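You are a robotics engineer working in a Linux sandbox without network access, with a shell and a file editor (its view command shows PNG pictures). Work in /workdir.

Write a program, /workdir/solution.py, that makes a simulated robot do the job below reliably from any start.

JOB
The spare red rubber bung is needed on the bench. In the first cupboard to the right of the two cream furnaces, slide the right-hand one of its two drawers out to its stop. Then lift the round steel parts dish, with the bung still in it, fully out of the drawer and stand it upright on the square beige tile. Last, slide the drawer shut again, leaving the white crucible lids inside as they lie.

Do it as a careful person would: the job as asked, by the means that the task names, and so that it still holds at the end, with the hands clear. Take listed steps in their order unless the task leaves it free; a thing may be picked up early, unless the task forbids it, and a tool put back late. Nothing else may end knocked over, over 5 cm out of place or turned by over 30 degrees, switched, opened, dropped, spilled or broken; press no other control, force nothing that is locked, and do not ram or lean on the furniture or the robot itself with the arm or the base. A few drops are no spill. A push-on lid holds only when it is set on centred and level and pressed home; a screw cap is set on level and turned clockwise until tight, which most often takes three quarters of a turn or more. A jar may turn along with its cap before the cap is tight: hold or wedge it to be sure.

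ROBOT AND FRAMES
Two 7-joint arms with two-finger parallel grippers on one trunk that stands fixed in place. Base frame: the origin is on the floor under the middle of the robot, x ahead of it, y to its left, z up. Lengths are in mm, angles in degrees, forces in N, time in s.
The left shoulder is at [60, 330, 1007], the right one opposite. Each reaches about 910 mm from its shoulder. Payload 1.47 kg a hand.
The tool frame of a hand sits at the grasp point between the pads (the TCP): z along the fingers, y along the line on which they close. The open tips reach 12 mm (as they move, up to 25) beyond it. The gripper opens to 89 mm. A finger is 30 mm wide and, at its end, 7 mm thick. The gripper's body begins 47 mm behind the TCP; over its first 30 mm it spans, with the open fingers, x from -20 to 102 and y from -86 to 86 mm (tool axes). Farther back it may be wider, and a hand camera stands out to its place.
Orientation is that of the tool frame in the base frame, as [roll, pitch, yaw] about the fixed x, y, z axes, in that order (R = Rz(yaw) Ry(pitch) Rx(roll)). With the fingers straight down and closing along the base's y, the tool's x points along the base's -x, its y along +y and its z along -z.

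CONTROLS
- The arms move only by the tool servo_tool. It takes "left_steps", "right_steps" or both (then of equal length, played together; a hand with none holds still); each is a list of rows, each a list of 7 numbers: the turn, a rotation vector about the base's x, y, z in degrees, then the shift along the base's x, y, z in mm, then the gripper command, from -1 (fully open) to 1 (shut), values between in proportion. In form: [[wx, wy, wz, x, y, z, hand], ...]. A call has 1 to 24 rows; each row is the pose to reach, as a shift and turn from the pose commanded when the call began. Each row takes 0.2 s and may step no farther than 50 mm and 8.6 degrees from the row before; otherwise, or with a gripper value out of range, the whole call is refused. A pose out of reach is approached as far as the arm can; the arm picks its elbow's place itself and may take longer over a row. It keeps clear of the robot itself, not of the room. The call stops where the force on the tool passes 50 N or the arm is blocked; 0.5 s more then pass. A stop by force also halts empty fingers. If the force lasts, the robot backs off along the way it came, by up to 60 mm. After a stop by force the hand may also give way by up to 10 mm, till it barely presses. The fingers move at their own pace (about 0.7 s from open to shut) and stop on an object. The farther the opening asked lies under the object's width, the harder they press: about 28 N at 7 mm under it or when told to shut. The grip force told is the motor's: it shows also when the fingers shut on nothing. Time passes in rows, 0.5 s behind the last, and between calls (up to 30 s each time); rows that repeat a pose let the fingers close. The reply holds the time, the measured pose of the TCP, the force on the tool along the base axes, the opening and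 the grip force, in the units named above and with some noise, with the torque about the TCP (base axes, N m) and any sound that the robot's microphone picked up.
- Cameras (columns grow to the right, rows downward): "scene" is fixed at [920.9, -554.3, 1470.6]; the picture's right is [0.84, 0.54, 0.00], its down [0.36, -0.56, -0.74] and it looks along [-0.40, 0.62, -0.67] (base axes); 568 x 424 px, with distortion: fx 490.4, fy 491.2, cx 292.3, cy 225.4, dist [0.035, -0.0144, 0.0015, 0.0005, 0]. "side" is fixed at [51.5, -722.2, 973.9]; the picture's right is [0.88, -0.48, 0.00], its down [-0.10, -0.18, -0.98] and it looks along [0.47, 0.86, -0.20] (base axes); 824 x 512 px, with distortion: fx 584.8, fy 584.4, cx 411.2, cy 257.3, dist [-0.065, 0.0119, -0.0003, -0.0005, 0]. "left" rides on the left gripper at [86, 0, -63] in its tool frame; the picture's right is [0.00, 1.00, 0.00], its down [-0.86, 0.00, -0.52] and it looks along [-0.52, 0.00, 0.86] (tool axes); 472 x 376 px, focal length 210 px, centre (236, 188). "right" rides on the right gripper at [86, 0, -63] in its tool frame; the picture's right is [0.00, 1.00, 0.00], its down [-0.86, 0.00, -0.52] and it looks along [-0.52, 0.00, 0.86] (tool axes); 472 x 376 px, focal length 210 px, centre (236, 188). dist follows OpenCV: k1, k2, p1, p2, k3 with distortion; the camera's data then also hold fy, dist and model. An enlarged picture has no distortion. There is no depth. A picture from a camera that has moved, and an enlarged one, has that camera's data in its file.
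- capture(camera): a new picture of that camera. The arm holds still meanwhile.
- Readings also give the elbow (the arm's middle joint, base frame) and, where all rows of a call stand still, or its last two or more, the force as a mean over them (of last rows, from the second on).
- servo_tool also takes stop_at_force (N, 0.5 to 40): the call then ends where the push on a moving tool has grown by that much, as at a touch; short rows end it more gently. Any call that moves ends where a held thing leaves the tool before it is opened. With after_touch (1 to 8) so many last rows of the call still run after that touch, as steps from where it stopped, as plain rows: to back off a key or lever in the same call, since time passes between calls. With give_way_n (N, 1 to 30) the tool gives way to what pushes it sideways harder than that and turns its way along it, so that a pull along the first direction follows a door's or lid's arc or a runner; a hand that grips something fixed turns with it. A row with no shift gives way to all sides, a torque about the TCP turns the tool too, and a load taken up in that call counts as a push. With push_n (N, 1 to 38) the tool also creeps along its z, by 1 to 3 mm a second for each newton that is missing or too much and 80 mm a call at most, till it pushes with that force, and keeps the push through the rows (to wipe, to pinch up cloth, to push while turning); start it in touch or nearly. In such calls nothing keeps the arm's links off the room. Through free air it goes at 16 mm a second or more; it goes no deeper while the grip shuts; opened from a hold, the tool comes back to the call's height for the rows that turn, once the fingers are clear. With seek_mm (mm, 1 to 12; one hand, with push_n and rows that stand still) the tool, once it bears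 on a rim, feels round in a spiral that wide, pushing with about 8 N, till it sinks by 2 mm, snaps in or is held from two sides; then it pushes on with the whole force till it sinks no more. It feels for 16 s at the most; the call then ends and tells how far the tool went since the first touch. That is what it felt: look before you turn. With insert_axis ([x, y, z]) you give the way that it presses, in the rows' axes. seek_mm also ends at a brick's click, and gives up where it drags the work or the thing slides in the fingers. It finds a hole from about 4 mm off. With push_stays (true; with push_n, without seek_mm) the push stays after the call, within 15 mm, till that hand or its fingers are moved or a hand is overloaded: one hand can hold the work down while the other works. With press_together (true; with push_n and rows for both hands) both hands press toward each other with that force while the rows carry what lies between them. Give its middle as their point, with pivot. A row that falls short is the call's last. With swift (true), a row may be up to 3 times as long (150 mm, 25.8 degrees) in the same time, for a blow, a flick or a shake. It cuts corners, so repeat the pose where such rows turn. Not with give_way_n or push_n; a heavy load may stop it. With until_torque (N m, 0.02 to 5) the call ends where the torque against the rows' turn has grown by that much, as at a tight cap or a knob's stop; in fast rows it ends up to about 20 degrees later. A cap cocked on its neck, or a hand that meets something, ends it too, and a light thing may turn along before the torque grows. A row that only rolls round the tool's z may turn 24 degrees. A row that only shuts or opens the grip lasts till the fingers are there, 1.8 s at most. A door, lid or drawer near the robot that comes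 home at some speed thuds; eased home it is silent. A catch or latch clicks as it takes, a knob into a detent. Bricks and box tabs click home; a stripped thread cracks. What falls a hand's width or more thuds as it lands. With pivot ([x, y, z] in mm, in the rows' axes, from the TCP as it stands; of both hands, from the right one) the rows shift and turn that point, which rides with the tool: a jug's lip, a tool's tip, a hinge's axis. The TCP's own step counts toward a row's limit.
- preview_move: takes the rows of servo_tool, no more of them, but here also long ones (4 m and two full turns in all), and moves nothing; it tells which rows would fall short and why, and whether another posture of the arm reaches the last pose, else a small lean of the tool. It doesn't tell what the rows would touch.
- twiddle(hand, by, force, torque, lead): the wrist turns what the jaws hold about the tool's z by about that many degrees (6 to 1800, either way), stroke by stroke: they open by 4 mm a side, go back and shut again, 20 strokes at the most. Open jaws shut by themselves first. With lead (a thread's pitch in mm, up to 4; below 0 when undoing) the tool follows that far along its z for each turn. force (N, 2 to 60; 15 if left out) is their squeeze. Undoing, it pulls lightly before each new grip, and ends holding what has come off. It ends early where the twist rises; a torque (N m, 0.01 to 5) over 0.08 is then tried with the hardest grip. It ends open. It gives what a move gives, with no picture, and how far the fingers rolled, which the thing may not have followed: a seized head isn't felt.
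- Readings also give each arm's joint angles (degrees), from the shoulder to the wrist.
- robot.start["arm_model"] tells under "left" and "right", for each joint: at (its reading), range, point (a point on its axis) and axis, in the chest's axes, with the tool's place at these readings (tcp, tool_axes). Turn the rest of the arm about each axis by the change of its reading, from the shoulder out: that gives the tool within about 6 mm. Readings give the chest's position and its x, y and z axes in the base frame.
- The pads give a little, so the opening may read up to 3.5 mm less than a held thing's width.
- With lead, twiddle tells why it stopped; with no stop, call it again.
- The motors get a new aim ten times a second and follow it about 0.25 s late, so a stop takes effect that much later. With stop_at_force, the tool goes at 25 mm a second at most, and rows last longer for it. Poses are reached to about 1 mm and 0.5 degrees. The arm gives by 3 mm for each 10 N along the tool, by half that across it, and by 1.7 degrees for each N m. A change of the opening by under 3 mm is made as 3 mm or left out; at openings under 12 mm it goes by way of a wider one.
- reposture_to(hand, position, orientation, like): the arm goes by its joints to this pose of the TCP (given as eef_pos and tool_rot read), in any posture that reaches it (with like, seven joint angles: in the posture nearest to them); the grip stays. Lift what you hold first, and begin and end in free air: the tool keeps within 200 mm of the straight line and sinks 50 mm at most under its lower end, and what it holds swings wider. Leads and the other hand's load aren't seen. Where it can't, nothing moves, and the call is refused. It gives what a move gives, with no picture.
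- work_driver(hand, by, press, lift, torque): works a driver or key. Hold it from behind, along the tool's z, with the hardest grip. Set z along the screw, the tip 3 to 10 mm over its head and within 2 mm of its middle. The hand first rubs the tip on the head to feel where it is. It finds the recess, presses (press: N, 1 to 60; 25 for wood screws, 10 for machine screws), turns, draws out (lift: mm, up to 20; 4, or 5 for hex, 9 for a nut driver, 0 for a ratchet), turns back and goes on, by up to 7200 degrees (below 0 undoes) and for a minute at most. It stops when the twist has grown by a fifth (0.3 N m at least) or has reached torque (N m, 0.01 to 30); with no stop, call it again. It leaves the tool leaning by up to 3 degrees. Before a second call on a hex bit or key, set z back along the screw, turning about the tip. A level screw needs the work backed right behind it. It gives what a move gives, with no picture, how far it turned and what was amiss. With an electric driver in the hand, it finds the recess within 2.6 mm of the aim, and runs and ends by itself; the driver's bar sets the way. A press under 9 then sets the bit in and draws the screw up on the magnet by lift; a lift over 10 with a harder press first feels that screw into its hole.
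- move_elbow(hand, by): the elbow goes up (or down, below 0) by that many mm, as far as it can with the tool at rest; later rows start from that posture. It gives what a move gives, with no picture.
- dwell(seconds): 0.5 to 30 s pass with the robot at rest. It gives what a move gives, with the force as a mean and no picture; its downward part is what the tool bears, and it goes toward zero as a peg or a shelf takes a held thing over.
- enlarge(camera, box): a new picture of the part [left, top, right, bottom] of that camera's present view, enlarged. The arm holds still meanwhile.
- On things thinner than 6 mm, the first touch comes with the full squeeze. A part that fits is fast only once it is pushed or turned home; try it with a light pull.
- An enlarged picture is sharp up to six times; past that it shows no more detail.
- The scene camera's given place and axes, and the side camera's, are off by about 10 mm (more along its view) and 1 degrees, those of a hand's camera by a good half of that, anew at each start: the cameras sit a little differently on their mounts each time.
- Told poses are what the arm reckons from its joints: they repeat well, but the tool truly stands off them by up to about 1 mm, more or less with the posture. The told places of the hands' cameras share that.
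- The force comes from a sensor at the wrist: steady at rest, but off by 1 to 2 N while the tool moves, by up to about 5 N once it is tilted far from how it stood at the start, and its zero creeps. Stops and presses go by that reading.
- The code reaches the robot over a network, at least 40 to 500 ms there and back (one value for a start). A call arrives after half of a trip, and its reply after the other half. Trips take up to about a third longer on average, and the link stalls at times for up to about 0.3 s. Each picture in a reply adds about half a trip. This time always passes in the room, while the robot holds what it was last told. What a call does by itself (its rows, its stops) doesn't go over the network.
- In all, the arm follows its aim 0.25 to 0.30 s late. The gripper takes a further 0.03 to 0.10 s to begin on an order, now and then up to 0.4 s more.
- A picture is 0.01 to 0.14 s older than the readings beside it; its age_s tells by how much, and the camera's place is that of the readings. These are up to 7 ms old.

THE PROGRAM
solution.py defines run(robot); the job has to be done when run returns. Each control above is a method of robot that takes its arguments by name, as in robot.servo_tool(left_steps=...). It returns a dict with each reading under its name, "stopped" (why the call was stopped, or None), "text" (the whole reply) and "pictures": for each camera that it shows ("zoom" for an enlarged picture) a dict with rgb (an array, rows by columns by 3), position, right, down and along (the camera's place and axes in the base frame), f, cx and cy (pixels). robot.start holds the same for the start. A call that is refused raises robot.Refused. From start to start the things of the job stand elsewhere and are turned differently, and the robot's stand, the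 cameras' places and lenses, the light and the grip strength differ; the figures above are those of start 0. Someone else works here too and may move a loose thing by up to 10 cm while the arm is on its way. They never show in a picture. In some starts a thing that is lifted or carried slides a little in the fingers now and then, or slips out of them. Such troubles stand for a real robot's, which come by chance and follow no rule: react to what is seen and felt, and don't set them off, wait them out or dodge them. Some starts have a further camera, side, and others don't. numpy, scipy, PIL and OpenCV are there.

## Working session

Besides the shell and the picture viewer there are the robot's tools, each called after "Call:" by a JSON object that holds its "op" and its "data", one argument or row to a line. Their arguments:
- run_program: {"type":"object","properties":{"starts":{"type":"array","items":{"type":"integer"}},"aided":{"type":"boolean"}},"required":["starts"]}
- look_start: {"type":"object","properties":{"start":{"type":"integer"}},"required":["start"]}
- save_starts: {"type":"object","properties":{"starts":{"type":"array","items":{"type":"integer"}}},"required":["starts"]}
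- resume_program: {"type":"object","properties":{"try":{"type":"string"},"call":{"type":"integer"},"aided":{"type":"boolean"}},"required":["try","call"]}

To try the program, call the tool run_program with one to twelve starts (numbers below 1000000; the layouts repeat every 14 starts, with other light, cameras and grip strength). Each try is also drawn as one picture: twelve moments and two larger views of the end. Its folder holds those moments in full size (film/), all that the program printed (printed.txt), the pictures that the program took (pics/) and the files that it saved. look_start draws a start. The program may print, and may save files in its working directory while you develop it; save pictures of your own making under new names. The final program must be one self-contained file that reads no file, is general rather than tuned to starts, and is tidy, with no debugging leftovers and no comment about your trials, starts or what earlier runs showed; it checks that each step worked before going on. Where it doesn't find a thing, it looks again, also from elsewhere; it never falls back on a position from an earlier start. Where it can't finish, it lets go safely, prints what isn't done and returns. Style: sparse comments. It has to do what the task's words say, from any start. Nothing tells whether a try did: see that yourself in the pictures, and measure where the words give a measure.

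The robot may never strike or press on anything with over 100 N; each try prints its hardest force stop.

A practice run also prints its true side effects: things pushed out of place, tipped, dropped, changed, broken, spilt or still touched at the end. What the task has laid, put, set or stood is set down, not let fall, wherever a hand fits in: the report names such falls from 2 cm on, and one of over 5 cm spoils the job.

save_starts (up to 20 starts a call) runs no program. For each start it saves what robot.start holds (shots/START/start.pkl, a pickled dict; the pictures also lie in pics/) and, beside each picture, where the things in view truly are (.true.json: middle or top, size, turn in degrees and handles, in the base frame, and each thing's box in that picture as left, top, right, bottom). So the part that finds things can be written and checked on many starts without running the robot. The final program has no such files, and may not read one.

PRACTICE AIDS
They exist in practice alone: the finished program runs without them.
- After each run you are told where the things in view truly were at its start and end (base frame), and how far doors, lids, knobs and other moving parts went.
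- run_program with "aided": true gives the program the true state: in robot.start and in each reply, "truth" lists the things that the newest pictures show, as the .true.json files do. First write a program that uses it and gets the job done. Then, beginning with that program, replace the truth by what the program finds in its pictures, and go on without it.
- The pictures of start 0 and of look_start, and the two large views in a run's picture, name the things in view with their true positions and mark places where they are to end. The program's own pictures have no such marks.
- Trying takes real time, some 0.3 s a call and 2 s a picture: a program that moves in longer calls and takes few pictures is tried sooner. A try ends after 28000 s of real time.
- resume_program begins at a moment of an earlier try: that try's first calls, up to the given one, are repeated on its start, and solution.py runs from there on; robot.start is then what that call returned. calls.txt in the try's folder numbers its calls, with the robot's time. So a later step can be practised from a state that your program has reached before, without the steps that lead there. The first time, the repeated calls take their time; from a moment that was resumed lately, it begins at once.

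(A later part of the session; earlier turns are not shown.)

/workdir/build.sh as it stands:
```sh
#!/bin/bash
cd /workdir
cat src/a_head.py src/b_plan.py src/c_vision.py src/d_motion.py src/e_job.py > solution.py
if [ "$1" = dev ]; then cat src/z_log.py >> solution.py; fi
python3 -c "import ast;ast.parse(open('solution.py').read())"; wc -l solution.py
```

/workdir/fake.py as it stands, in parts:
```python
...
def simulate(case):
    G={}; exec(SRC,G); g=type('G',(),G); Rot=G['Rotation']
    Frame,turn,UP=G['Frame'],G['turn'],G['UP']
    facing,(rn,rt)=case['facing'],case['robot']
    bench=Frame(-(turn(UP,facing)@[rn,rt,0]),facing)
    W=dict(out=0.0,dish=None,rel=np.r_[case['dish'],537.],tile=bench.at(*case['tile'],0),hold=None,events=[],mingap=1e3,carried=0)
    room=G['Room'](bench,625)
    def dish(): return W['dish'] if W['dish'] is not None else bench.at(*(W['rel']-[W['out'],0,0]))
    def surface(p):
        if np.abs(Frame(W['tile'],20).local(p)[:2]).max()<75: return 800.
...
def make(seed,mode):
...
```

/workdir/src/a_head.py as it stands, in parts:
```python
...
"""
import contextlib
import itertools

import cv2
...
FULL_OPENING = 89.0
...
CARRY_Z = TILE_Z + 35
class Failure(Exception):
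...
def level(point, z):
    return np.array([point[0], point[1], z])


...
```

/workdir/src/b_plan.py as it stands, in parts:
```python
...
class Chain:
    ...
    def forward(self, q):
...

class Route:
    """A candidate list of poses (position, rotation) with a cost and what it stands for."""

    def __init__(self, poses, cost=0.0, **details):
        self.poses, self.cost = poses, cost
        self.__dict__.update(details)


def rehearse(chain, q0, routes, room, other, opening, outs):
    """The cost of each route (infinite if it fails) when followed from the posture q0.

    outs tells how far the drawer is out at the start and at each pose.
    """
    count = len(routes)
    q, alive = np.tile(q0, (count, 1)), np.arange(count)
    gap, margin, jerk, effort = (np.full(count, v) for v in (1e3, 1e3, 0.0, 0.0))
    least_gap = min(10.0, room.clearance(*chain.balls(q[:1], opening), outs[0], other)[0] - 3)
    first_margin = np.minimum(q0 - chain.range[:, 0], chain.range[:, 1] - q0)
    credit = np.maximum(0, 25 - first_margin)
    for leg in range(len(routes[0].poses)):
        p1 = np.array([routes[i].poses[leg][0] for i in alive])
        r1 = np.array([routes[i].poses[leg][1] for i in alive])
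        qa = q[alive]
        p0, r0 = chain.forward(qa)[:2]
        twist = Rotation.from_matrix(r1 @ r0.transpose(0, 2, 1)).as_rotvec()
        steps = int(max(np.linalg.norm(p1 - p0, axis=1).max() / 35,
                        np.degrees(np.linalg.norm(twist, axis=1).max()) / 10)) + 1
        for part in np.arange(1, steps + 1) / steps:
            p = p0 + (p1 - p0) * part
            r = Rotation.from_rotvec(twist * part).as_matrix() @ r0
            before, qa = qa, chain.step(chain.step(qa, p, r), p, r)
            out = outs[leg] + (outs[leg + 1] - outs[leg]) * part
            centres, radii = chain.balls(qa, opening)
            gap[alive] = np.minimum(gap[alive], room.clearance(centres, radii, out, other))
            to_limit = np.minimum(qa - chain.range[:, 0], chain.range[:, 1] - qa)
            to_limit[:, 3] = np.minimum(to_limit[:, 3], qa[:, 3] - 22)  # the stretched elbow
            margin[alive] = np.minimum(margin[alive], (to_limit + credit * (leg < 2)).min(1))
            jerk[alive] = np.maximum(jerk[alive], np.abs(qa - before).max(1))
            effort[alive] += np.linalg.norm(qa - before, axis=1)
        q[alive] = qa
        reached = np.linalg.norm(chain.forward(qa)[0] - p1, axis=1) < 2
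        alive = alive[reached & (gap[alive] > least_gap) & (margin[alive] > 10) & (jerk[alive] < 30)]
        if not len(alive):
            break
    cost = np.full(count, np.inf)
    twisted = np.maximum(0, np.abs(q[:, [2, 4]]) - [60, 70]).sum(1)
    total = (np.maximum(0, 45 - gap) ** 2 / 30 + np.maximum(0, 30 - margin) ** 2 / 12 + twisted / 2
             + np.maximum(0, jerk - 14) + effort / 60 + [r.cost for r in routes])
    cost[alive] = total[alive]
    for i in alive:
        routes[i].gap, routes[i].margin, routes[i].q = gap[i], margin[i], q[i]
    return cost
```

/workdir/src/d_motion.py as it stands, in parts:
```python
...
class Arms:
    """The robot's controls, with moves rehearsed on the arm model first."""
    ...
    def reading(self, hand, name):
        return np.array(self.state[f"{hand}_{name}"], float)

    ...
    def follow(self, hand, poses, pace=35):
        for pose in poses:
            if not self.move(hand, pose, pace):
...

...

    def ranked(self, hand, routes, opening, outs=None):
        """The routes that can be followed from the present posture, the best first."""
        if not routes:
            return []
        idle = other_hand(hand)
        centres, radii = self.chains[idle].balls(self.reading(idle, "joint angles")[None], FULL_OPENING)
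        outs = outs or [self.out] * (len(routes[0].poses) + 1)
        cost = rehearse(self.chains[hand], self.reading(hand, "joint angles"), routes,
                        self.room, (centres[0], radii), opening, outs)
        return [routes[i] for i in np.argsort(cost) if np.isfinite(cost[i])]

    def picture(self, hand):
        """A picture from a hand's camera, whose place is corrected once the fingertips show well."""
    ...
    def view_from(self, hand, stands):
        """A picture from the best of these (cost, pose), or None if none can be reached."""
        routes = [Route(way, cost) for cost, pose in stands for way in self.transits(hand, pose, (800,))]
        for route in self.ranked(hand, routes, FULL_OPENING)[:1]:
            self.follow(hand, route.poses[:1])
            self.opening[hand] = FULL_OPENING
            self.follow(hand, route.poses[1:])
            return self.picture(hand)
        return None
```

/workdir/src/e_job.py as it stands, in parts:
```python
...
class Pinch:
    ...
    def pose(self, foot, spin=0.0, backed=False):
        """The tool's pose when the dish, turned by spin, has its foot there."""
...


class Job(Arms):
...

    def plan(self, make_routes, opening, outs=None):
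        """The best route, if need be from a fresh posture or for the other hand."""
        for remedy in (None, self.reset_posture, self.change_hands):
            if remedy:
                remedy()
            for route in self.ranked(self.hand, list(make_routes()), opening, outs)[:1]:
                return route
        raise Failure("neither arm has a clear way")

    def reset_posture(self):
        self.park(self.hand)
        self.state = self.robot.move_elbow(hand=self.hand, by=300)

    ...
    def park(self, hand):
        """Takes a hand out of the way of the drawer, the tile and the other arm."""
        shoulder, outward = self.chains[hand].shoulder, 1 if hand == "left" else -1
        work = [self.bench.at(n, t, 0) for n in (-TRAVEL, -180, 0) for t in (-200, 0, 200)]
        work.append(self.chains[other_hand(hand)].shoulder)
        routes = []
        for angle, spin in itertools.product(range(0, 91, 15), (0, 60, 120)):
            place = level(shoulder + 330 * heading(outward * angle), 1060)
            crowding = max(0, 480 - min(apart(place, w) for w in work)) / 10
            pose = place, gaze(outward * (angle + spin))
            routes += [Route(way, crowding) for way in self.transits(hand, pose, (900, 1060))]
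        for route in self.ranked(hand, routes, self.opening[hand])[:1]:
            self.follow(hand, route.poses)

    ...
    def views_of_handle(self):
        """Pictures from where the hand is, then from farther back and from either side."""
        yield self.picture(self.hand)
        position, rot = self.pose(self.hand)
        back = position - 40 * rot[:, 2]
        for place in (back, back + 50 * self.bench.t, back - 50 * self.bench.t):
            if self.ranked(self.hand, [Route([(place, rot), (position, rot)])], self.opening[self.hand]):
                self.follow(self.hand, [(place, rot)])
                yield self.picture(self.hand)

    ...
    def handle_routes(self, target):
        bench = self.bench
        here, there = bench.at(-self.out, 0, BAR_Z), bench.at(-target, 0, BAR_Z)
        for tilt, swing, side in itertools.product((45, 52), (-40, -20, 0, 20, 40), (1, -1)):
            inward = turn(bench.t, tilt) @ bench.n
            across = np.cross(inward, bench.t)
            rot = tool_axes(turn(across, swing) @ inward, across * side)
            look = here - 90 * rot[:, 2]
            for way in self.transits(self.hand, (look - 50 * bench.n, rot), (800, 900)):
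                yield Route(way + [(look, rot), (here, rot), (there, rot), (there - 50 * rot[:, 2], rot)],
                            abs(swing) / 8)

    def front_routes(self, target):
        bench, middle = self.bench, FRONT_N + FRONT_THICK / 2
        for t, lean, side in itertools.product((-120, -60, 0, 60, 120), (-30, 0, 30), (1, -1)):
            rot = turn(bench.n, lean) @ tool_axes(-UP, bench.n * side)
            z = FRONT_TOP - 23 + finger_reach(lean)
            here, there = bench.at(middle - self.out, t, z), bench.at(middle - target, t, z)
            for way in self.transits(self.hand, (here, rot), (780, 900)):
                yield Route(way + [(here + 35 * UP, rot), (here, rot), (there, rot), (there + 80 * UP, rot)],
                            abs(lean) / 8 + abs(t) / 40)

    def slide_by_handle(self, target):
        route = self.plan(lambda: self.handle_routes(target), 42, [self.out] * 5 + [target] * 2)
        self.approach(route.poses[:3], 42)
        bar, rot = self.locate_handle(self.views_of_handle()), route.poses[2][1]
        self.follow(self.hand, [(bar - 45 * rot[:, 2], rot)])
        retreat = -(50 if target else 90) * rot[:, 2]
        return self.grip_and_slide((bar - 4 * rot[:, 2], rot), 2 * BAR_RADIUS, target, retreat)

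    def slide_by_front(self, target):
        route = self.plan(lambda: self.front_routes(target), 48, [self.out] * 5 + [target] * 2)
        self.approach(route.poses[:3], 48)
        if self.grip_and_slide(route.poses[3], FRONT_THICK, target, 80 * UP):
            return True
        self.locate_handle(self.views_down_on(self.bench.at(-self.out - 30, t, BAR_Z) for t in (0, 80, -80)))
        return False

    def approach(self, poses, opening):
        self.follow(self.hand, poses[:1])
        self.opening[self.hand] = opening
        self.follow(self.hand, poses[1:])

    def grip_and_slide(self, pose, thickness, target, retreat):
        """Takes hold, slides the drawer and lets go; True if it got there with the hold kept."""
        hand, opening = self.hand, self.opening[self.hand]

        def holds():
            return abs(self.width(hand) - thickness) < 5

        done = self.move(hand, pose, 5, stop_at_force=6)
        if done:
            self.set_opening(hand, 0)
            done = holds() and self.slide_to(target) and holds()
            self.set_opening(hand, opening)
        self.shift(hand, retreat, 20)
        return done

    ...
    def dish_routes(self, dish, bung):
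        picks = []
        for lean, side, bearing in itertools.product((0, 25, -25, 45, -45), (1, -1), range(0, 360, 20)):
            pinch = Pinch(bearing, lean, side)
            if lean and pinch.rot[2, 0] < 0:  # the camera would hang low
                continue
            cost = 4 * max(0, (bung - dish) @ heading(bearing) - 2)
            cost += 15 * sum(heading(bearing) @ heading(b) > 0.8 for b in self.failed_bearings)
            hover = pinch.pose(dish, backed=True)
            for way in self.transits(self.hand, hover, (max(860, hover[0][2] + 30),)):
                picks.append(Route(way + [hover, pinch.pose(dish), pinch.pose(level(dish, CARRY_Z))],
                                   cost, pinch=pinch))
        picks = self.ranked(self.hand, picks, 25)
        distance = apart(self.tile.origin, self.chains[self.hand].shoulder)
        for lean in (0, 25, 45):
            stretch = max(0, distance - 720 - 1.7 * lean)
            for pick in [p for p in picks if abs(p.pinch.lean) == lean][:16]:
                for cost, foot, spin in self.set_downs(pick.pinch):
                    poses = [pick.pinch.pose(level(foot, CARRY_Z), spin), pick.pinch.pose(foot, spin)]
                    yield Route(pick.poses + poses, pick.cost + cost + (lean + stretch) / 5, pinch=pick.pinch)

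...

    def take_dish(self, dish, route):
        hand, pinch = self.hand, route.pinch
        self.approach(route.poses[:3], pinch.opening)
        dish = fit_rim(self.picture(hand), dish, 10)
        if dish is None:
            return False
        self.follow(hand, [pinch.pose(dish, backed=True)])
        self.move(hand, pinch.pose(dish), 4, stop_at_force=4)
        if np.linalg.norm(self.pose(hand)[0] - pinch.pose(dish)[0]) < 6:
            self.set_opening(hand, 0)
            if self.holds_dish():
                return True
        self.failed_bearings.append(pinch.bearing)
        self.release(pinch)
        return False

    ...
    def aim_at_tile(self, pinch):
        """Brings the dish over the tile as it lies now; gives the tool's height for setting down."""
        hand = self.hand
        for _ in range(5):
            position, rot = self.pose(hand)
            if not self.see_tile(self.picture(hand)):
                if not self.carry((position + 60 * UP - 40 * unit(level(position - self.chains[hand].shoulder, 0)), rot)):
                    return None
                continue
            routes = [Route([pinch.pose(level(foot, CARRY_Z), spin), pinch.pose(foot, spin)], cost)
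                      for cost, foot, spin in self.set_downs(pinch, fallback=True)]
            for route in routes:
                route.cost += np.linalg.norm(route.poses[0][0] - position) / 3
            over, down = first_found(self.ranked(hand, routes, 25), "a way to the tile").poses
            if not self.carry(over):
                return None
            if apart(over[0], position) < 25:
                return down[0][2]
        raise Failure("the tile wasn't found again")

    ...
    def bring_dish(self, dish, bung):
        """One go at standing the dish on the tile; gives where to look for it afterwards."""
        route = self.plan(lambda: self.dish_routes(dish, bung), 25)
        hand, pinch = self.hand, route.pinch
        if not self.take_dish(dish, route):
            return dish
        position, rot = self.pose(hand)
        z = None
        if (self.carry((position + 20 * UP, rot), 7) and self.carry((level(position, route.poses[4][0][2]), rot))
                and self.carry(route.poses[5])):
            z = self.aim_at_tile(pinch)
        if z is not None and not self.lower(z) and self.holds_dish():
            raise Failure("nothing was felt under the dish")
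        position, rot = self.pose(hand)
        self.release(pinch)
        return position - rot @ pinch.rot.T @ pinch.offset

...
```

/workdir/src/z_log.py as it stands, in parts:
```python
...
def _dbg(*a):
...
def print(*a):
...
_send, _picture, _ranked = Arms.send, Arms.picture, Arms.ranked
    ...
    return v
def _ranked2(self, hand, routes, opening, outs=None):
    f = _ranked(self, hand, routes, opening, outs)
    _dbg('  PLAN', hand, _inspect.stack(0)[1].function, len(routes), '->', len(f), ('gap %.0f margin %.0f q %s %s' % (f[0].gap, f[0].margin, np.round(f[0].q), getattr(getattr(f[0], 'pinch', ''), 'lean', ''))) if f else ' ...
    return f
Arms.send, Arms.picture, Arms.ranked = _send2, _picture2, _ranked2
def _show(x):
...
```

```bash
cd /workdir && python3 - <<'E'
import fake,numpy as np
fake.SRC+='''
_s=Arms.send
def _s2(self,hand,m,**o):
    r=_s(self,hand,m,**o); import sys
    print(hand,len(m),o,self.pose(hand)[0].round(),self.reading(hand,'joint angles').round(),round(self.out),r,file=sys.stderr); return r
Arms.send=_s2
'''
print(fake.simulate(fake.make(145,'new')))
E
```

```text
{'ok': True, 'off': 0, 'msg': '', 'events': [], 'gap': -89, 'where': ['shift', 'slide', 'slide_to', 'grip_and_slide'], 'first': 98, 'reach': 711, 'calls': 55}left 12 {} [ 341.  171. 1100.] [ 55. -13.  -4. 112. -26. 107. -46.] 0 True
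left 6 {} [ 228.  170. 1100.] [ 68. -44.   1. 133. -23. 100. -69.] 0 True
right 17 {} [ 145. -649. 1060.] [  15.  -67.  -48.  124.  -46.  108. -131.] 0 True
left 12 {} [427.  94. 800.] [  70.   19.  -20.  132.  -53.   51. -132.] 0 True
left 5 {} [463. 129. 662.] [  65.   44.  -23.  125.  -63.   33. -118.] 0 True
left 2 {} [485. 151. 630.] [  63.   51.  -25.  121.  -67.   28. -115.] 0 True
left 9 {'stop_at_force': 6} [506. 172. 601.] [  60.   57.  -27.  117.  -70.   24. -112.] 0 True
left 1 {} [506. 172. 601.] [  60.   57.  -27.  117.  -70.   24. -112.] 0 True
left 15 {} [484. 151. 601.] [  62.   56.  -25.  118.  -68.   27. -112.] 0 True
left 14 {'give_way_n': 8} [393.  59. 601.] [  70.   53.  -14.  117.  -56.   39. -112.] 30 True
left 1 {} [393.  59. 601.] [  70.   53.  -14.  117.  -56.   39. -112.] 160 True
left 3 {} [368.  34. 636.] [  73.   47.  -12.  118.  -52.   45. -114.] 160 True
left 13 {} [368.  34. 780.] [ 90.  26. -28. 128. -40.  52. -31.] 160 True
left 12 {} [431.  97. 780.] [ 62.  15. -29. 135.  14.  32. -23.] 160 True
left 2 {} [431.  97. 713.] [ 57.  26. -22. 134.  25.  23. -31.] 160 True
left 7 {'stop_at_force': 6} [431.  97. 678.] [ 53.  32. -17. 132.  29.  19. -34.] 160 True
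left 1 {} [431.  97. 678.] [ 53.  32. -17. 132.  29.  19. -34.] 160 True
left 18 {'give_way_n': 8} [306. -28. 678.] [ 76.  32. -16. 133.  29.  18. -11.] 160 True
left 22 {} [291. -43. 678.] [ 79.  32. -17. 132.  29.  19.  -8.] 336 True
left 15 {'stop_at_force': 12} [289. -45. 678.] [ 79.  32. -17. 132.  29.  19.  -8.] 358 False
left 1 {} [289. -45. 678.] [ 79.  32. -17. 132.  29.  19.  -8.] 360 True
left 4 {} [289. -45. 758.] [ 87.  19. -27. 135.  18.  29.   0.] 360 True
left 2 {} [289. -45. 800.] [ 90.  12. -31. 135.  11.  35.   5.] 360 True
left 6 {} [430.  62. 828.] [ 77.  13. -41. 130.  13.  41.  -4.] 360 True
left 1 {} [430.  62. 860.] [ 79.   8. -43. 129.   8.  46.  -0.] 360 True
left 3 {} [435.  39. 860.] [ 75.   9. -42. 129.  27.  42.   4.] 360 True
left 8 {} [435.  39. 606.] [ 55.  49. -16. 118.  74.  23. -36.] 360 True
left 9 {'stop_at_force': 4} [434.  31. 573.] [ 54.  55. -13. 113.  78.  22. -38.] 360 True
left 1 {} [434.  31. 573.] [ 54.  55. -13. 113.  78.  22. -38.] 360 True
left 3 {} [434.  31. 593.] [ 55.  51. -15. 115.  75.  23. -36.] 360 True
left 10 {} [434.  31. 871.] [ 78.   8. -44. 128.  26.  43.   6.] 360 True
left 18 {} [725. 457. 871.] [ 21.  50. -51.  79.  52.  62.  30.] 360 True
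left 24 {'stop_at_force': 3} [725. 457. 836.] [ 21.  53. -50.  81.  54.  59.  28.] 360 False
left 1 {} [725. 457. 836.] [ 21.  53. -50.  81.  54.  59.  28.] 360 True
left 5 {} [718. 460. 869.] [ 22.  49. -52.  82.  52.  61.  29.] 360 True
left 2 {} [718. 460. 909.] [ 22.  47. -54.  79.  50.  65.  31.] 360 True
left 6 {} [744. 433. 990.] [ 36.  42. -60.  84.  34.  50.   5.] 360 True
left 20 {} [289. -45. 780.] [110.  22. -50. 134.  29.  35.  -8.] 360 True
left 2 {} [289. -45. 713.] [100.  32. -38. 132.  43.  28. -17.] 360 True
left 7 {'stop_at_force': 6} [289. -45. 678.] [ 95.  37. -32. 130.  49.  25. -21.] 360 True
left 1 {} [289. -45. 678.] [ 95.  37. -32. 130.  49.  25. -21.] 360 True
left 21 {'give_way_n': 8} [431.  97. 678.] [ 71.  38. -33. 130.  51.  26. -49.] 360 True
left 1 {} [431.  97. 678.] [ 71.  38. -33. 130.  51.  26. -49.] 160 True
left 4 {} [431.  97. 758.] [ 82.  26. -48. 134.  36.  34. -39.] 160 True
left 2 {} [431.  97. 800.] [ 89.  19. -57. 134.  27.  38. -32.] 160 True
left 23 {} [314. -20. 800.] [144.  88. -83. 119.  47.  70. 170.] 160 True
left 5 {} [350.  16. 662.] [137.  96. -66. 118.  60.  57. 172.] 160 True
left 2 {} [372.  38. 630.] [134.  99. -62. 117.  64.  52. 170.] 160 True
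left 9 {'stop_at_force': 6} [393.  59. 601.] [130. 102. -59. 115.  67.  48. 169.] 160 True
left 1 {} [393.  59. 601.] [130. 102. -59. 115.  67.  48. 169.] 160 True
left 14 {'give_way_n': 8} [489. 155. 601.] [114. 105. -57. 117.  79.  36. 149.] 160 True
left 23 {} [504. 171. 601.] [111. 105. -57. 116.  81.  35. 146.] 24 True
left 15 {'stop_at_force': 12} [506. 172. 601.] [111. 105. -57. 116.  81.  35. 145.] 2 False
left 1 {} [506. 172. 601.] [111. 105. -57. 116.  81.  35. 145.] 0 True
left 5 {} [461. 127. 664.] [122.  98. -63. 124.  73.  42. 151.] 0 True
```

```bash
cd /workdir && time python3 fake.py trouble 300 380 2 | cut -c1-330
```

```text
300 OK  45 [-482, 436] 14 [220, 20] [166, -65] move_tile[-24, -66] {'off': 0, 'events': ['tile moved'], 'gap': 32, 'first': 81, 'reach': 733, 'calls': 57}
301 OK  45 [-682, -14] 3 [211, 155] [176, -69] 600 {'off': 0, 'events': ['slip'], 'gap': 20, 'first': 157, 'reach': 618, 'calls': 67}
302 OK  -45 [-682, -14] 6 [146, 62] [132, -85] 350 {'off': 0, 'events': ['slip'], 'gap': 15, 'first': 195, 'reach': 613, 'calls': 70}
303 OK  -45 [-682, -14] 6 [351, 24] [170, -91] move_dish[25, 34] {'off': 0, 'events': ['dish moved'], 'gap': 15, 'first': 195, 'reach': 791, 'calls': 61}
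304 OK  0 [-582, -64] 12 [221, 95] [124, -67] move_tile[39, 58] {'off': 0, 'events': ['tile moved'], 'gap': 30, 'first': 242, 'reach': 790, 'calls': 56}
305 OK  0 [-632, -64] 5 [240, 79] [113, -73] move_tile[64, -29] {'off': 10, 'events': ['tile moved'], 'gap': 25, 'first': 205, 'reach': 902, 'calls': 68}
306 OK  0 [-582, -64] 12 [150, 141] [182, -65] 100 {'off': 0, 'events': ['slip'], 'gap': 30, 'first': 242, 'reach': 684, 'calls': 66}
307 OK  0 [-682, -64] 13 [134, 136] [180, -75] move_dish[25, 30] {'off': 0, 'events': ['dish moved'], 'gap': 32, 'first': 202, 'reach': 767, 'calls': 63}
308 OK  45 [-482, 336] 10 [340, 124] [142, -67] move_tile[59, -37] {'off': 0, 'events': ['tile moved'], 'gap': 32, 'first': 63, 'reach': 733, 'calls': 56}
309 OK  45 [-482, 336] 10 [405, 93] [126, -73] 600 {'off': 0, 'events': ['slip'], 'gap': 32, 'first': 63, 'reach': 750, 'calls': 72}
310 OK  45 [-682, -14] 3 [309, 106] [127, -86] move_tile[-65, 26] {'off': 0, 'events': ['tile moved'], 'gap': 15, 'first': 157, 'reach': 688, 'calls': 57}
312 OK  45 [-482, 436] 9 [276, -25] [150, -86] move_dish[28, 90] {'off': 0, 'events': ['dish moved'], 'gap': 32, 'first': 115, 'reach': 811, 'calls': 61}
313 OK  -45 [-682, -14] 6 [314, -26] [154, -67] move_tile[-64, -28] {'off': 0, 'events': ['tile moved'], 'gap': 15, 'first': 195, 'reach': 704, 'calls': 57}
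314 OK  -45 [-682, -14] 6 [334, 84] [118, -85] move_tile[-3, 70] {'off': 0, 'events': ['tile moved'], 'gap': 24, 'first': 195, 'reach': 766, 'calls': 57}
315 OK  0 [-632, -14] 11 [202, 117] [184, -70] move_tile[60, 36] {'off': 10, 'events': ['tile moved'], 'gap': 30, 'first': 221, 'reach': 850, 'calls': 58}
316 OK  45 [-482, 436] 18 [398, 73] [116, -66] 100 {'off': 0, 'events': ['slip'], 'gap': 32, 'first': 130, 'reach': 820, 'calls': 68}
317 OK  45 [-682, -14] 3 [405, 131] [119, -83] 100 {'off': 0, 'events': ['slip'], 'gap': 15, 'first': 157, 'reach': 813, 'calls': 69}
318 OK  45 [-482, 436] 18 [395, -9] [142, -75] move_tile[-70, 4] {'off': 0, 'events': ['tile moved'], 'gap': 32, 'first': 130, 'reach': 805, 'calls': 59}
319 OK  0 [-582, -64] 12 [314, 125] [132, -69] move_dish[6, 23] {'off': 0, 'events': ['dish moved'], 'gap': 30, 'first': 242, 'reach': 848, 'calls': 60}
320 OK  0 [-632, -64] 5 [166, 98] [135, -88] move_tile[-56, -42] {'off': 0, 'events': ['tile moved'], 'gap': 30, 'first': 205, 'reach': 714, 'calls': 56}
321 OK  -45 [-682, -14] 6 [252, 115] [150, -63] move_tile[-29, -64] {'off': 0, 'events': ['tile moved'], 'gap': 15, 'first': 195, 'reach': 729, 'calls': 58}
322 OK  45 [-482, 436] 4 [189, 22] [152, -88] 100 {'off': 0, 'events': ['slip'], 'gap': 32, 'first': 81, 'reach': 723, 'calls': 66}
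323 OK  -45 [-682, -14] 6 [255, 53] [182, -61] move_tile[56, 42] {'off': 0, 'events': ['tile moved'], 'gap': 15, 'first': 195, 'reach': 746, 'calls': 57}
324 OK  -45 [-682, -14] 6 [275, 32] [151, -65] move_dish[24, 88] {'off': 0, 'events': ['dish moved'], 'gap': 25, 'first': 195, 'reach': 721, 'calls': 61}
325 OK  45 [-482, 436] 8 [303, 97] [123, -91] 350 {'off': 0, 'events': ['slip'], 'gap': 32, 'first': 37, 'reach': 735, 'calls': 71}
326 OK  45 [-682, -14] 3 [370, 155] [141, -71] move_dish[17, 44] {'off': 0, 'events': ['dish moved'], 'gap': 15, 'first': 157, 'reach': 777, 'calls': 61}
327 OK  -45 [-682, -14] 6 [283, -1] [167, -91] 10 {'off': 0, 'events': ['slip'], 'gap': 15, 'first': 195, 'reach': 719, 'calls': 67}
328 BAD 0 [-632, -64] 5 [339, 103] [170, -72] move_dish[27, 57] {'off': 512, 'msg': 'Not done: standing the dish on the tile, shutting the drawer (neither arm has a clear way).', 'events': ['dish moved', 'elbow', 'change_hands', 'elbow'], 'gap': 32, 'first': 205, 'reach': 926, 'calls': 26}
329 OK  0 [-632, -14] 11 [163, 167] [143, -70] 10 {'off': 0, 'events': ['slip'], 'gap': 30, 'first': 221, 'reach': 750, 'calls': 68}
330 OK  45 [-482, 336] 10 [356, 25] [173, -87] move_tile[31, 63] {'off': 0, 'events': ['tile moved'], 'gap': 32, 'first': 63, 'reach': 791, 'calls': 56}
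332 OK  -45 [-682, -14] 6 [194, 101] [129, -84] move_tile[70, -1] {'off': 0, 'events': ['tile moved'], 'gap': 25, 'first': 195, 'reach': 741, 'calls': 57}
333 OK  0 [-632, -64] 5 [274, 131] [182, -73] move_tile[16, -68] {'off': 0, 'events': ['tile moved'], 'gap': 30, 'first': 205, 'reach': 886, 'calls': 56}
334 OK  0 [-632, -14] 11 [121, 33] [132, -82] move_dish[30, 24] {'off': 0, 'events': ['dish moved'], 'gap': 30, 'first': 221, 'reach': 749, 'calls': 62}
335 OK  45 [-682, -14] 3 [177, 45] [180, -84] move_dish[13, 26] {'off': 0, 'events': ['dish moved'], 'gap': 20, 'first': 157, 'reach': 598, 'calls': 62}
336 OK  -45 [-682, -14] 6 [398, -19] [140, -77] 350 {'off': 0, 'events': ['slip'], 'gap': 15, 'first': 195, 'reach': 825, 'calls': 70}
337 OK  0 [-632, -64] 5 [190, 8] [135, -66] 350 {'off': 0, 'events': ['slip'], 'gap': 30, 'first': 205, 'reach': 805, 'calls': 70}
338 OK  45 [-482, 336] 10 [251, 91] [174, -89] move_tile[45, -53] {'off': 0, 'events': ['tile moved'], 'gap': 32, 'first': 63, 'reach': 678, 'calls': 57}
339 OK  45 [-482, 436] 4 [387, 141] [122, -74] move_tile[-67, -20] {'off': 0, 'events': ['tile moved'], 'gap': 32, 'first': 81, 'reach': 698, 'calls': 56}
340 OK  45 [-482, 436] 16 [341, 103] [182, -74] move_dish[18, 53] {'off': 0, 'events': ['dish moved'], 'gap': 32, 'first': 108, 'reach': 758, 'calls': 60}
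341 OK  0 [-682, -64] 13 [249, 153] [113, -84] move_dish[28, 33] {'off': 0, 'events': ['dish moved'], 'gap': 30, 'first': 202, 'reach': 878, 'calls': 63}
342 OK  0 [-582, -64] 12 [146, -6] [145, -66] move_dish[1, 38] {'off': 0, 'events': ['dish moved'], 'gap': 30, 'first': 242, 'reach': 721, 'calls': 60}
343 OK  45 [-482, 436] 15 [185, -10] [131, -85] move_tile[35, 61] {'off': 0, 'events': ['tile moved'], 'gap': 32, 'first': 138, 'reach': 770, 'calls': 56}
344 OK  45 [-682, -14] 3 [402, 42] [179, -60] move_dish[6, 76] {'off': 0, 'events': ['dish moved'], 'gap': 15, 'first': 157, 'reach': 819, 'calls': 62}
345 OK  -45 [-682, -14] 6 [323, 97] [179, -69] 10 {'off': 0, 'events': ['slip'], 'gap': 24, 'first': 195, 'reach': 789, 'calls': 67}
346 OK  45 [-482, 336] 10 [129, -6] [131, -81] move_dish[28, 76] {'off': 0, 'events': ['dish moved'], 'gap': 32, 'first': 63, 'reach': 629, 'calls': 60}
347 OK  45 [-482, 336] 10 [148, 30] [184, -63] move_dish[29, 85] {'off': 0, 'events': ['dish moved'], 'gap': 32, 'first': 63, 'reach': 610, 'calls': 60}
348 OK  45 [-682, -14] 3 [227, 96] [165, -92] move_dish[25, 45] {'off': 0, 'events': ['dish moved'], 'gap': 15, 'first': 157, 'reach': 638, 'calls': 61}
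349 OK  45 [-482, 336] 10 [371, -8] [147, -60] move_tile[11, -69] {'off': 0, 'events': ['tile moved'], 'gap': 32, 'first': 63, 'reach': 799, 'calls': 56}
350 OK  0 [-632, -64] 5 [267, 103] [164, -69] move_dish[0, 72] {'off': 0, 'events': ['dish moved'], 'gap': 30, 'first': 205, 'reach': 855, 'calls': 60}
351 OK  45 [-482, 336] 10 [147, 80] [152, -94] move_dish[23, 23] {'off': 0, 'events': ['dish moved'], 'gap': 32, 'first': 63, 'reach': 570, 'calls': 60}
352 OK  45 [-482, 336] 10 [303, -18] [122, -71] move_dish[27, 41] {'off': 0, 'events': ['dish moved'], 'gap': 32, 'first': 63, 'reach': 746, 'calls': 60}
353 OK  45 [-682, -14] 3 [330, 117] [182, -91] 10 {'off': 0, 'events': ['slip'], 'gap': 15, 'first': 157, 'reach': 739, 'calls': 67}
354 OK  0 [-632, -14] 11 [164, 161] [173, -80] 600 {'off': 0, 'events': ['slip'], 'gap': 30, 'first': 221, 'reach': 752, 'calls': 68}
355 OK  -45 [-682, -14] 6 [327, 59] [126, -93] move_tile[34, 61] {'off': 0, 'events': ['tile moved'], 'gap': 25, 'first': 195, 'reach': 787, 'calls': 57}
356 OK  45 [-482, 436] 4 [296, 23] [139, -67] move_tile[60, 37] {'off': 0, 'events': ['tile moved'], 'gap': 32, 'first': 81, 'reach': 843, 'calls': 56}
357 OK  0 [-632, -14] 11 [145, 169] [116, -87] 350 {'off': 0, 'events': ['slip'], 'gap': 30, 'first': 221, 'reach': 732, 'calls': 71}
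358 OK  0 [-632, -14] 11 [233, 102] [138, -90] move_dish[17, 83] {'off': 0, 'events': ['dish moved'], 'gap': 30, 'first': 221, 'reach': 833, 'calls': 62}
359 OK  -45 [-682, -14] 6 [232, 161] [170, -66] move_dish[13, 76] {'off': 0, 'events': ['dish moved'], 'gap': 15, 'first': 195, 'reach': 736, 'calls': 61}
360 OK  0 [-682, -64] 13 [224, 96] [175, -91] 100 {'off': 0, 'events': ['slip'], 'gap': 30, 'first': 202, 'reach': 863, 'calls': 69}
361 OK  0 [-632, -14] 11 [164, 13] [155, -62] move_dish[8, 50] {'off': 0, 'events': ['dish moved'], 'gap': 30, 'first': 221, 'reach': 796, 'calls': 62}
362 OK  0 [-632, -14] 11 [169, -12] [146, -72] move_dish[27, 46] {'off': 0, 'events': ['dish moved'], 'gap': 30, 'first': 221, 'reach': 810, 'calls': 62}
363 OK  45 [-482, 336] 10 [308, 57] [163, -75] move_tile[27, -64] {'off': 0, 'events': ['tile moved'], 'gap': 32, 'first': 63, 'reach': 724, 'calls': 56}
364 OK  45 [-482, 336] 10 [107, 5] [119, -70] move_tile[-63, 31] {'off': 0, 'events': ['tile moved'], 'gap': 32, 'first': 63, 'reach': 540, 'calls': 56}
365 OK  45 [-482, 436] 15 [296, 10] [159, -92] 600 {'off': 0, 'events': ['slip'], 'gap': 32, 'first': 138, 'reach': 795, 'calls': 66}
366 OK  45 [-482, 436] 1 [112, 71] [178, -77] move_tile[58, -39] {'off': 0, 'events': ['tile moved'], 'gap': 32, 'first': 131, 'reach': 707, 'calls': 57}
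367 OK  0 [-632, -64] 5 [284, 132] [170, -85] 350 {'off': 0, 'events': ['slip'], 'gap': 30, 'first': 205, 'reach': 867, 'calls': 69}
368 OK  45 [-482, 336] 10 [402, 111] [182, -64] move_tile[-48, 51] {'off': 0, 'events': ['tile moved'], 'gap': 32, 'first': 63, 'reach': 702, 'calls': 56}
369 OK  0 [-582, -64] 12 [202, 15] [138, -80] move_dish[0, 20] {'off': 0, 'events': ['dish moved'], 'gap': 30, 'first': 242, 'reach': 766, 'calls': 60}
370 OK  0 [-632, -64] 5 [140, 92] [115, -94] move_tile[-25, 65] {'off': 0, 'events': ['tile moved'], 'gap': 30, 'first': 205, 'reach': 696, 'calls': 56}
371 BAD 0 [-682, -64] 13 [269, -6] [180, -93] move_dish[25, 26] {'off': 420, 'msg': 'Not done: standing the dish on the tile, shutting the drawer (neither arm has a clear way).', 'events': ['dish moved', 'elbow', 'change_hands', 'elbow'], 'gap': 32, 'first': 202, 'reach': 932, 'calls': 29}
372 OK  45 [-482, 336] 10 [163, -20] [181, -69] move_dish[3, 84] {'off': 0, 'events': ['dish moved'], 'gap': 32, 'first': 63, 'reach': 660, 'calls': 60}
373 OK  45 [-482, 336] 10 [347, -14] [164, -71] move_dish[23, 40] {'off': 0, 'events': ['dish moved'], 'gap': 32, 'first': 63, 'reach': 774, 'calls': 60}
374 OK  0 [-582, -64] 12 [185, 161] [152, -64] move_dish[29, 26] {'off': 0, 'events': ['dish moved'], 'gap': 30, 'first': 242, 'reach': 715, 'calls': 60}
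375 OK  0 [-632, -64] 5 [258, 17] [160, -62] move_tile[21, 67] {'off': 0, 'events': ['tile moved'], 'gap': 30, 'first': 205, 'reach': 871, 'calls': 56}
376 OK  0 [-632, -64] 5 [134, -8] [161, -76] move_tile[23, 66] {'off': 0, 'events': ['tile moved'], 'gap': 30, 'first': 205, 'reach': 758, 'calls': 56}
377 OK  0 [-582, -64] 12 [174, 12] [124, -75] move_dish[14, 88] {'off': 0, 'events': ['dish moved'], 'gap': 30, 'first': 242, 'reach': 741, 'calls': 60}
379 OK  0 [-632, -14] 11 [142, 48] [110, -91] move_dish[20, 85] {'off': 0, 'events': ['dish moved'], 'gap': 30, 'first': 221, 'reach': 763, 'calls': 62}
78 of 80
real	3m46.491s
user	6m58.731s
sys	0m25.628s
```

```bash
cd /workdir && python3 - <<'E'
p='src/e_job.py'; s=open(p).read()
old=s[s.index("    def plan(self, make_routes"):s.index("    def reset_posture(self):")]
new='''    def approach(self, make_routes, target):
        """Follows the best route up to its third pose; in the rest of it the drawer goes to target.

        Where there is none, it is tried from a fresh posture and then with the other hand.
        """
        for remedy in (None, None, self.reset_posture, self.change_hands):
            if remedy:
                remedy()
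            hand, routes = self.hand, list(make_routes())
            outs = [self.out] * 5 + [target] * 3
            for route in self.ranked(hand, routes, outs)[:1]:
                self.set_out(hand, route)
                if self.ranked(hand, [Route(route.poses[2:], opening=route.opening)], outs[2:]):
                    self.follow(hand, route.poses[2:3])
                    return route
        raise Failure("neither arm has a clear way")

'''
s=s.replace(old,new)
old=s[s.index("    def approach(self, poses, opening):"):s.index("    def grip_and_slide(")]
s=s.replace(old,'')
s=s.replace('''        route = self.plan(lambda: self.handle_routes(target), 42, [self.out] * 5 + [target] * 2)
        self.approach(route.poses[:3], 42)
''','''        route = self.approach(lambda: self.handle_routes(target), target)
''')
s=s.replace('''        route = self.plan(lambda: self.front_routes(target), 48, [self.out] * 5 + [target] * 2)
        self.approach(route.poses[:3], 48)
''','''        route = self.approach(lambda: self.front_routes(target), target)
''')
s=s.replace("                            abs(swing) / 8)","                            abs(swing) / 8, opening=42)")
s=s.replace("                            abs(lean) / 8 + abs(t) / 40)","                            abs(lean) / 8 + abs(t) / 40, opening=48)")
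s=s.replace("for route in self.ranked(hand, routes, self.opening[hand])[:1]:\n            self.follow(hand, route.poses)","for route in self.ranked(hand, routes)[:1]:\n            self.set_out(hand, route)")
s=s.replace("if self.ranked(self.hand, [Route([(place, rot), (position, rot)])], self.opening[self.hand]):","if self.ranked(self.hand, [Route([(place, rot), (position, rot)], opening=self.opening[self.hand])]):")
s=s.replace("                                   cost, pinch=pinch))\n        picks = self.ranked(self.hand, picks, 25)","                                   cost, pinch.opening, pinch))\n        picks = self.ranked(self.hand, picks)")
s=s.replace("yield Route(pick.poses + poses, pick.cost + cost + (lean + stretch) / 5, pinch=pick.pinch)","cost += pick.cost + (lean + stretch) / 5\n                    yield Route(pick.poses + poses, cost, pick.opening, pick.pinch)")
s=s.replace('''    def take_dish(self, dish, route):
        hand, pinch = self.hand, route.pinch
        self.approach(route.poses[:3], pinch.opening)
''','''    def take_dish(self, dish, pinch):
        hand = self.hand
''')
s=s.replace("route = self.plan(lambda: self.dish_routes(dish, bung), 25)","route = self.approach(lambda: self.dish_routes(dish, bung), self.out)")
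s=s.replace("if not self.take_dish(dish, route):","if not self.take_dish(dish, pinch):")
s=s.replace("routes = [Route([pinch.pose(level(foot, CARRY_Z), spin), pinch.pose(foot, spin)], cost)","routes = [Route([pinch.pose(level(foot, CARRY_Z), spin), pinch.pose(foot, spin)], cost, pinch.opening)")
s=s.replace("self.ranked(hand, routes, 25)","self.ranked(hand, routes)")
open(p,'w').write(s)

p='src/d_motion.py'; s=open(p).read()
s=s.replace("def ranked(self, hand, routes, opening, outs=None):","def ranked(self, hand, routes, outs=None):")
s=s.replace("self.room, (centres[0], radii), opening, outs)","self.room, (centres[0], radii), outs)")
old=s[s.index("        for route in self.ranked(hand, routes, FULL_OPENING)[:1]:"):s.index("            return self.picture(hand)")]
s=s.replace(old,'''        for route in self.ranked(hand, routes)[:1]:
            self.set_out(hand, route)
''')
s=s.replace('''    def ranked(self, hand''','''    def set_out(self, hand, route):
        """Follows the transit that a route begins with; the fingers adjust once the hand is up."""
        self.follow(hand, route.poses[:1])
        self.opening[hand] = route.opening
        self.follow(hand, route.poses[1:2])

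    def ranked(self, hand''')
open(p,'w').write(s)

p='src/b_plan.py'; s=open(p).read()
old=s[s.index("class Route:"):s.index("def rehearse(")]
new='''@dataclasses.dataclass
class Route:
    """A candidate list of poses (position, rotation) for a hand."""
    poses: list
    cost: float = 0.0
    opening: float = FULL_OPENING
    pinch: object = None


'''
s=s.replace(old,new)
s=s.replace("def rehearse(chain, q0, routes, room, other, opening, outs):","def rehearse(chain, q0, routes, room, other, outs):")
s=s.replace("    count = len(routes)\n","    count, opening = len(routes), max(route.opening for route in routes)\n")
s=s.replace('''        steps = int(max(np.linalg.norm(p1 - p0, axis=1).max() / 35,
                        np.degrees(np.linalg.norm(twist, axis=1).max()) / 10)) + 1
''','''        angle = np.degrees(np.linalg.norm(twist, axis=1))
        steps = int(max(np.linalg.norm(p1 - p0, axis=1).max() / 35, angle.max() / 10)) + 1
''')
s=s.replace("reached = np.linalg.norm(chain.forward(qa)[0] - p1, axis=1) < 2","reached = (np.linalg.norm(chain.forward(qa)[0] - p1, axis=1) < 2) & (angle < 170)")
s=s.replace('''    for i in alive:
        routes[i].gap, routes[i].margin, routes[i].q = gap[i], margin[i], q[i]
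''','')
open(p,'w').write(s)
p='src/a_head.py'; s=open(p).read()
s=s.replace("import contextlib\n","import contextlib\nimport dataclasses\n")
open(p,'w').write(s)
p='src/z_log.py'; s=open(p).read()
old=s[s.index("def _ranked2("):s.index("Arms.send, Arms.picture, Arms.ranked = _send2")]
new='''def _ranked2(self, hand, routes, outs=None):
    f = _ranked(self, hand, routes, outs)
    _dbg('  PLAN', hand, _inspect.stack(0)[1].function, len(routes), '->', len(f), getattr(f[0].pinch, 'lean', '') if f else '')
    return f
'''
s=s.replace(old,new); open(p,'w').write(s)
E
sed -i "s/G={}; exec(SRC,G)/G={'__name__':'__main__'}; exec(SRC,G)/" fake.py
./build.sh dev; python3 - <<'E'
import fake
for s in (145,178,118,196): print(fake.simulate(fake.make(s,'new')))
E
```

```text
1081 solution.py
{'ok': True, 'off': 0, 'msg': '', 'events': [], 'gap': 32, 'where': ['slide', 'slide_to', 'grip_and_slide', 'slide_by_handle'], 'first': 98, 'reach': 711, 'calls': 55}
{'ok': True, 'off': 0, 'msg': '', 'events': [], 'gap': 31, 'where': ['move', 'follow', 'set_out', 'view_from'], 'first': 65, 'reach': 401, 'calls': 56}
{'ok': True, 'off': 0, 'msg': '', 'events': ['elbow'], 'gap': 15, 'where': ['slide', 'slide_to', 'grip_and_slide', 'slide_by_handle'], 'first': 195, 'reach': 570, 'calls': 58}
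{'ok': True, 'off': 0, 'msg': '', 'events': [], 'gap': 19, 'where': ['move', 'grip_and_slide', 'slide_by_handle', 'shut_and_check'], 'first': 205, 'reach': 850, 'calls': 55}
```

```bash
cd /workdir && python3 - <<'E'
p='src/b_plan.py'; s=open(p).read()
old=s[s.index("@dataclasses.dataclass"):s.index("def rehearse(")]
new='''class Route:
    """A candidate list of poses (position, rotation) for a hand."""

    def __init__(self, poses, cost=0.0, opening=FULL_OPENING, pinch=None):
        self.poses, self.cost, self.opening, self.pinch = poses, cost, opening, pinch


'''
s=s.replace(old,new); open(p,'w').write(s)
p='src/a_head.py'; s=open(p).read()
s=s.replace("import dataclasses\n",""); open(p,'w').write(s)
E
./build.sh dev
cat > report.sh <<'E'
#!/bin/bash
# unusual events of a batch
for d in /workdir/runs/$1_start*; do
  echo "$(basename $d): pics $(grep -c PIC $d/debug.txt) plans $(grep PLAN $d/debug.txt | awk '{printf "%s ",$6}') widths $(awk '/dish_routes/{f=1} /aim_at_tile/{if(f&&!g){g=1}} f&&/ w [0-9]\.[0-9] /{for(i=1;i<=NF;i++) if($i=="w") {if(!a)a=$(i+1); b=$(i+1)}} END{print a"->"b}' $d/debug.txt)"
  grep -E "None|heard|stop': (22|36)|stop': (6|4)\}.*changed|-> 0 |left the|blocked|find_handles \(\)" $d/debug.txt | cut -c1-200
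done
E
chmod +x report.sh; ./report.sh 010 | head -30
```

```text
1078 solution.py
010_start102: pics 10 plans 36 45 80 36 19 111 44 170 3 3 25 60 43  widths 8.0->8.0
  79.1 l 9 {'stop': 4} [558.5, -131.3, 577.5] F [0.6, -0.4, 0.5] w 21.5 0.0 q [36 72 10 84 18 -4 -9] the force on the tool changed   
010_start113: pics 9 plans 18 38 59 36 19 109 44 52 4 22 61 44  widths 9.1->9.1
010_start115: pics 9 plans 14 57 78 19 8 129 47 144 8 59 12 33  widths 6.6->6.2
010_start118: pics 9 plans 32 14 64 13 15 114 27 119 7 93 11 37  widths 7.0->4.8
010_start124: pics 9 plans 46 46 69 29 76 129 34 173 7 72 64 53  widths 8.4->8.0
010_start127: pics 9 plans 24 24 80 43 59 106 44 92 4 24 67 37  widths 8.9->6.0
010_start130: pics 9 plans 24 30 80 36 54 111 47 95 6 24 61 44  widths 9.2->9.2
010_start99: pics 9 plans 24 44 80 36 19 111 47 61 4 23 66 35  widths 8.4->8.4
```

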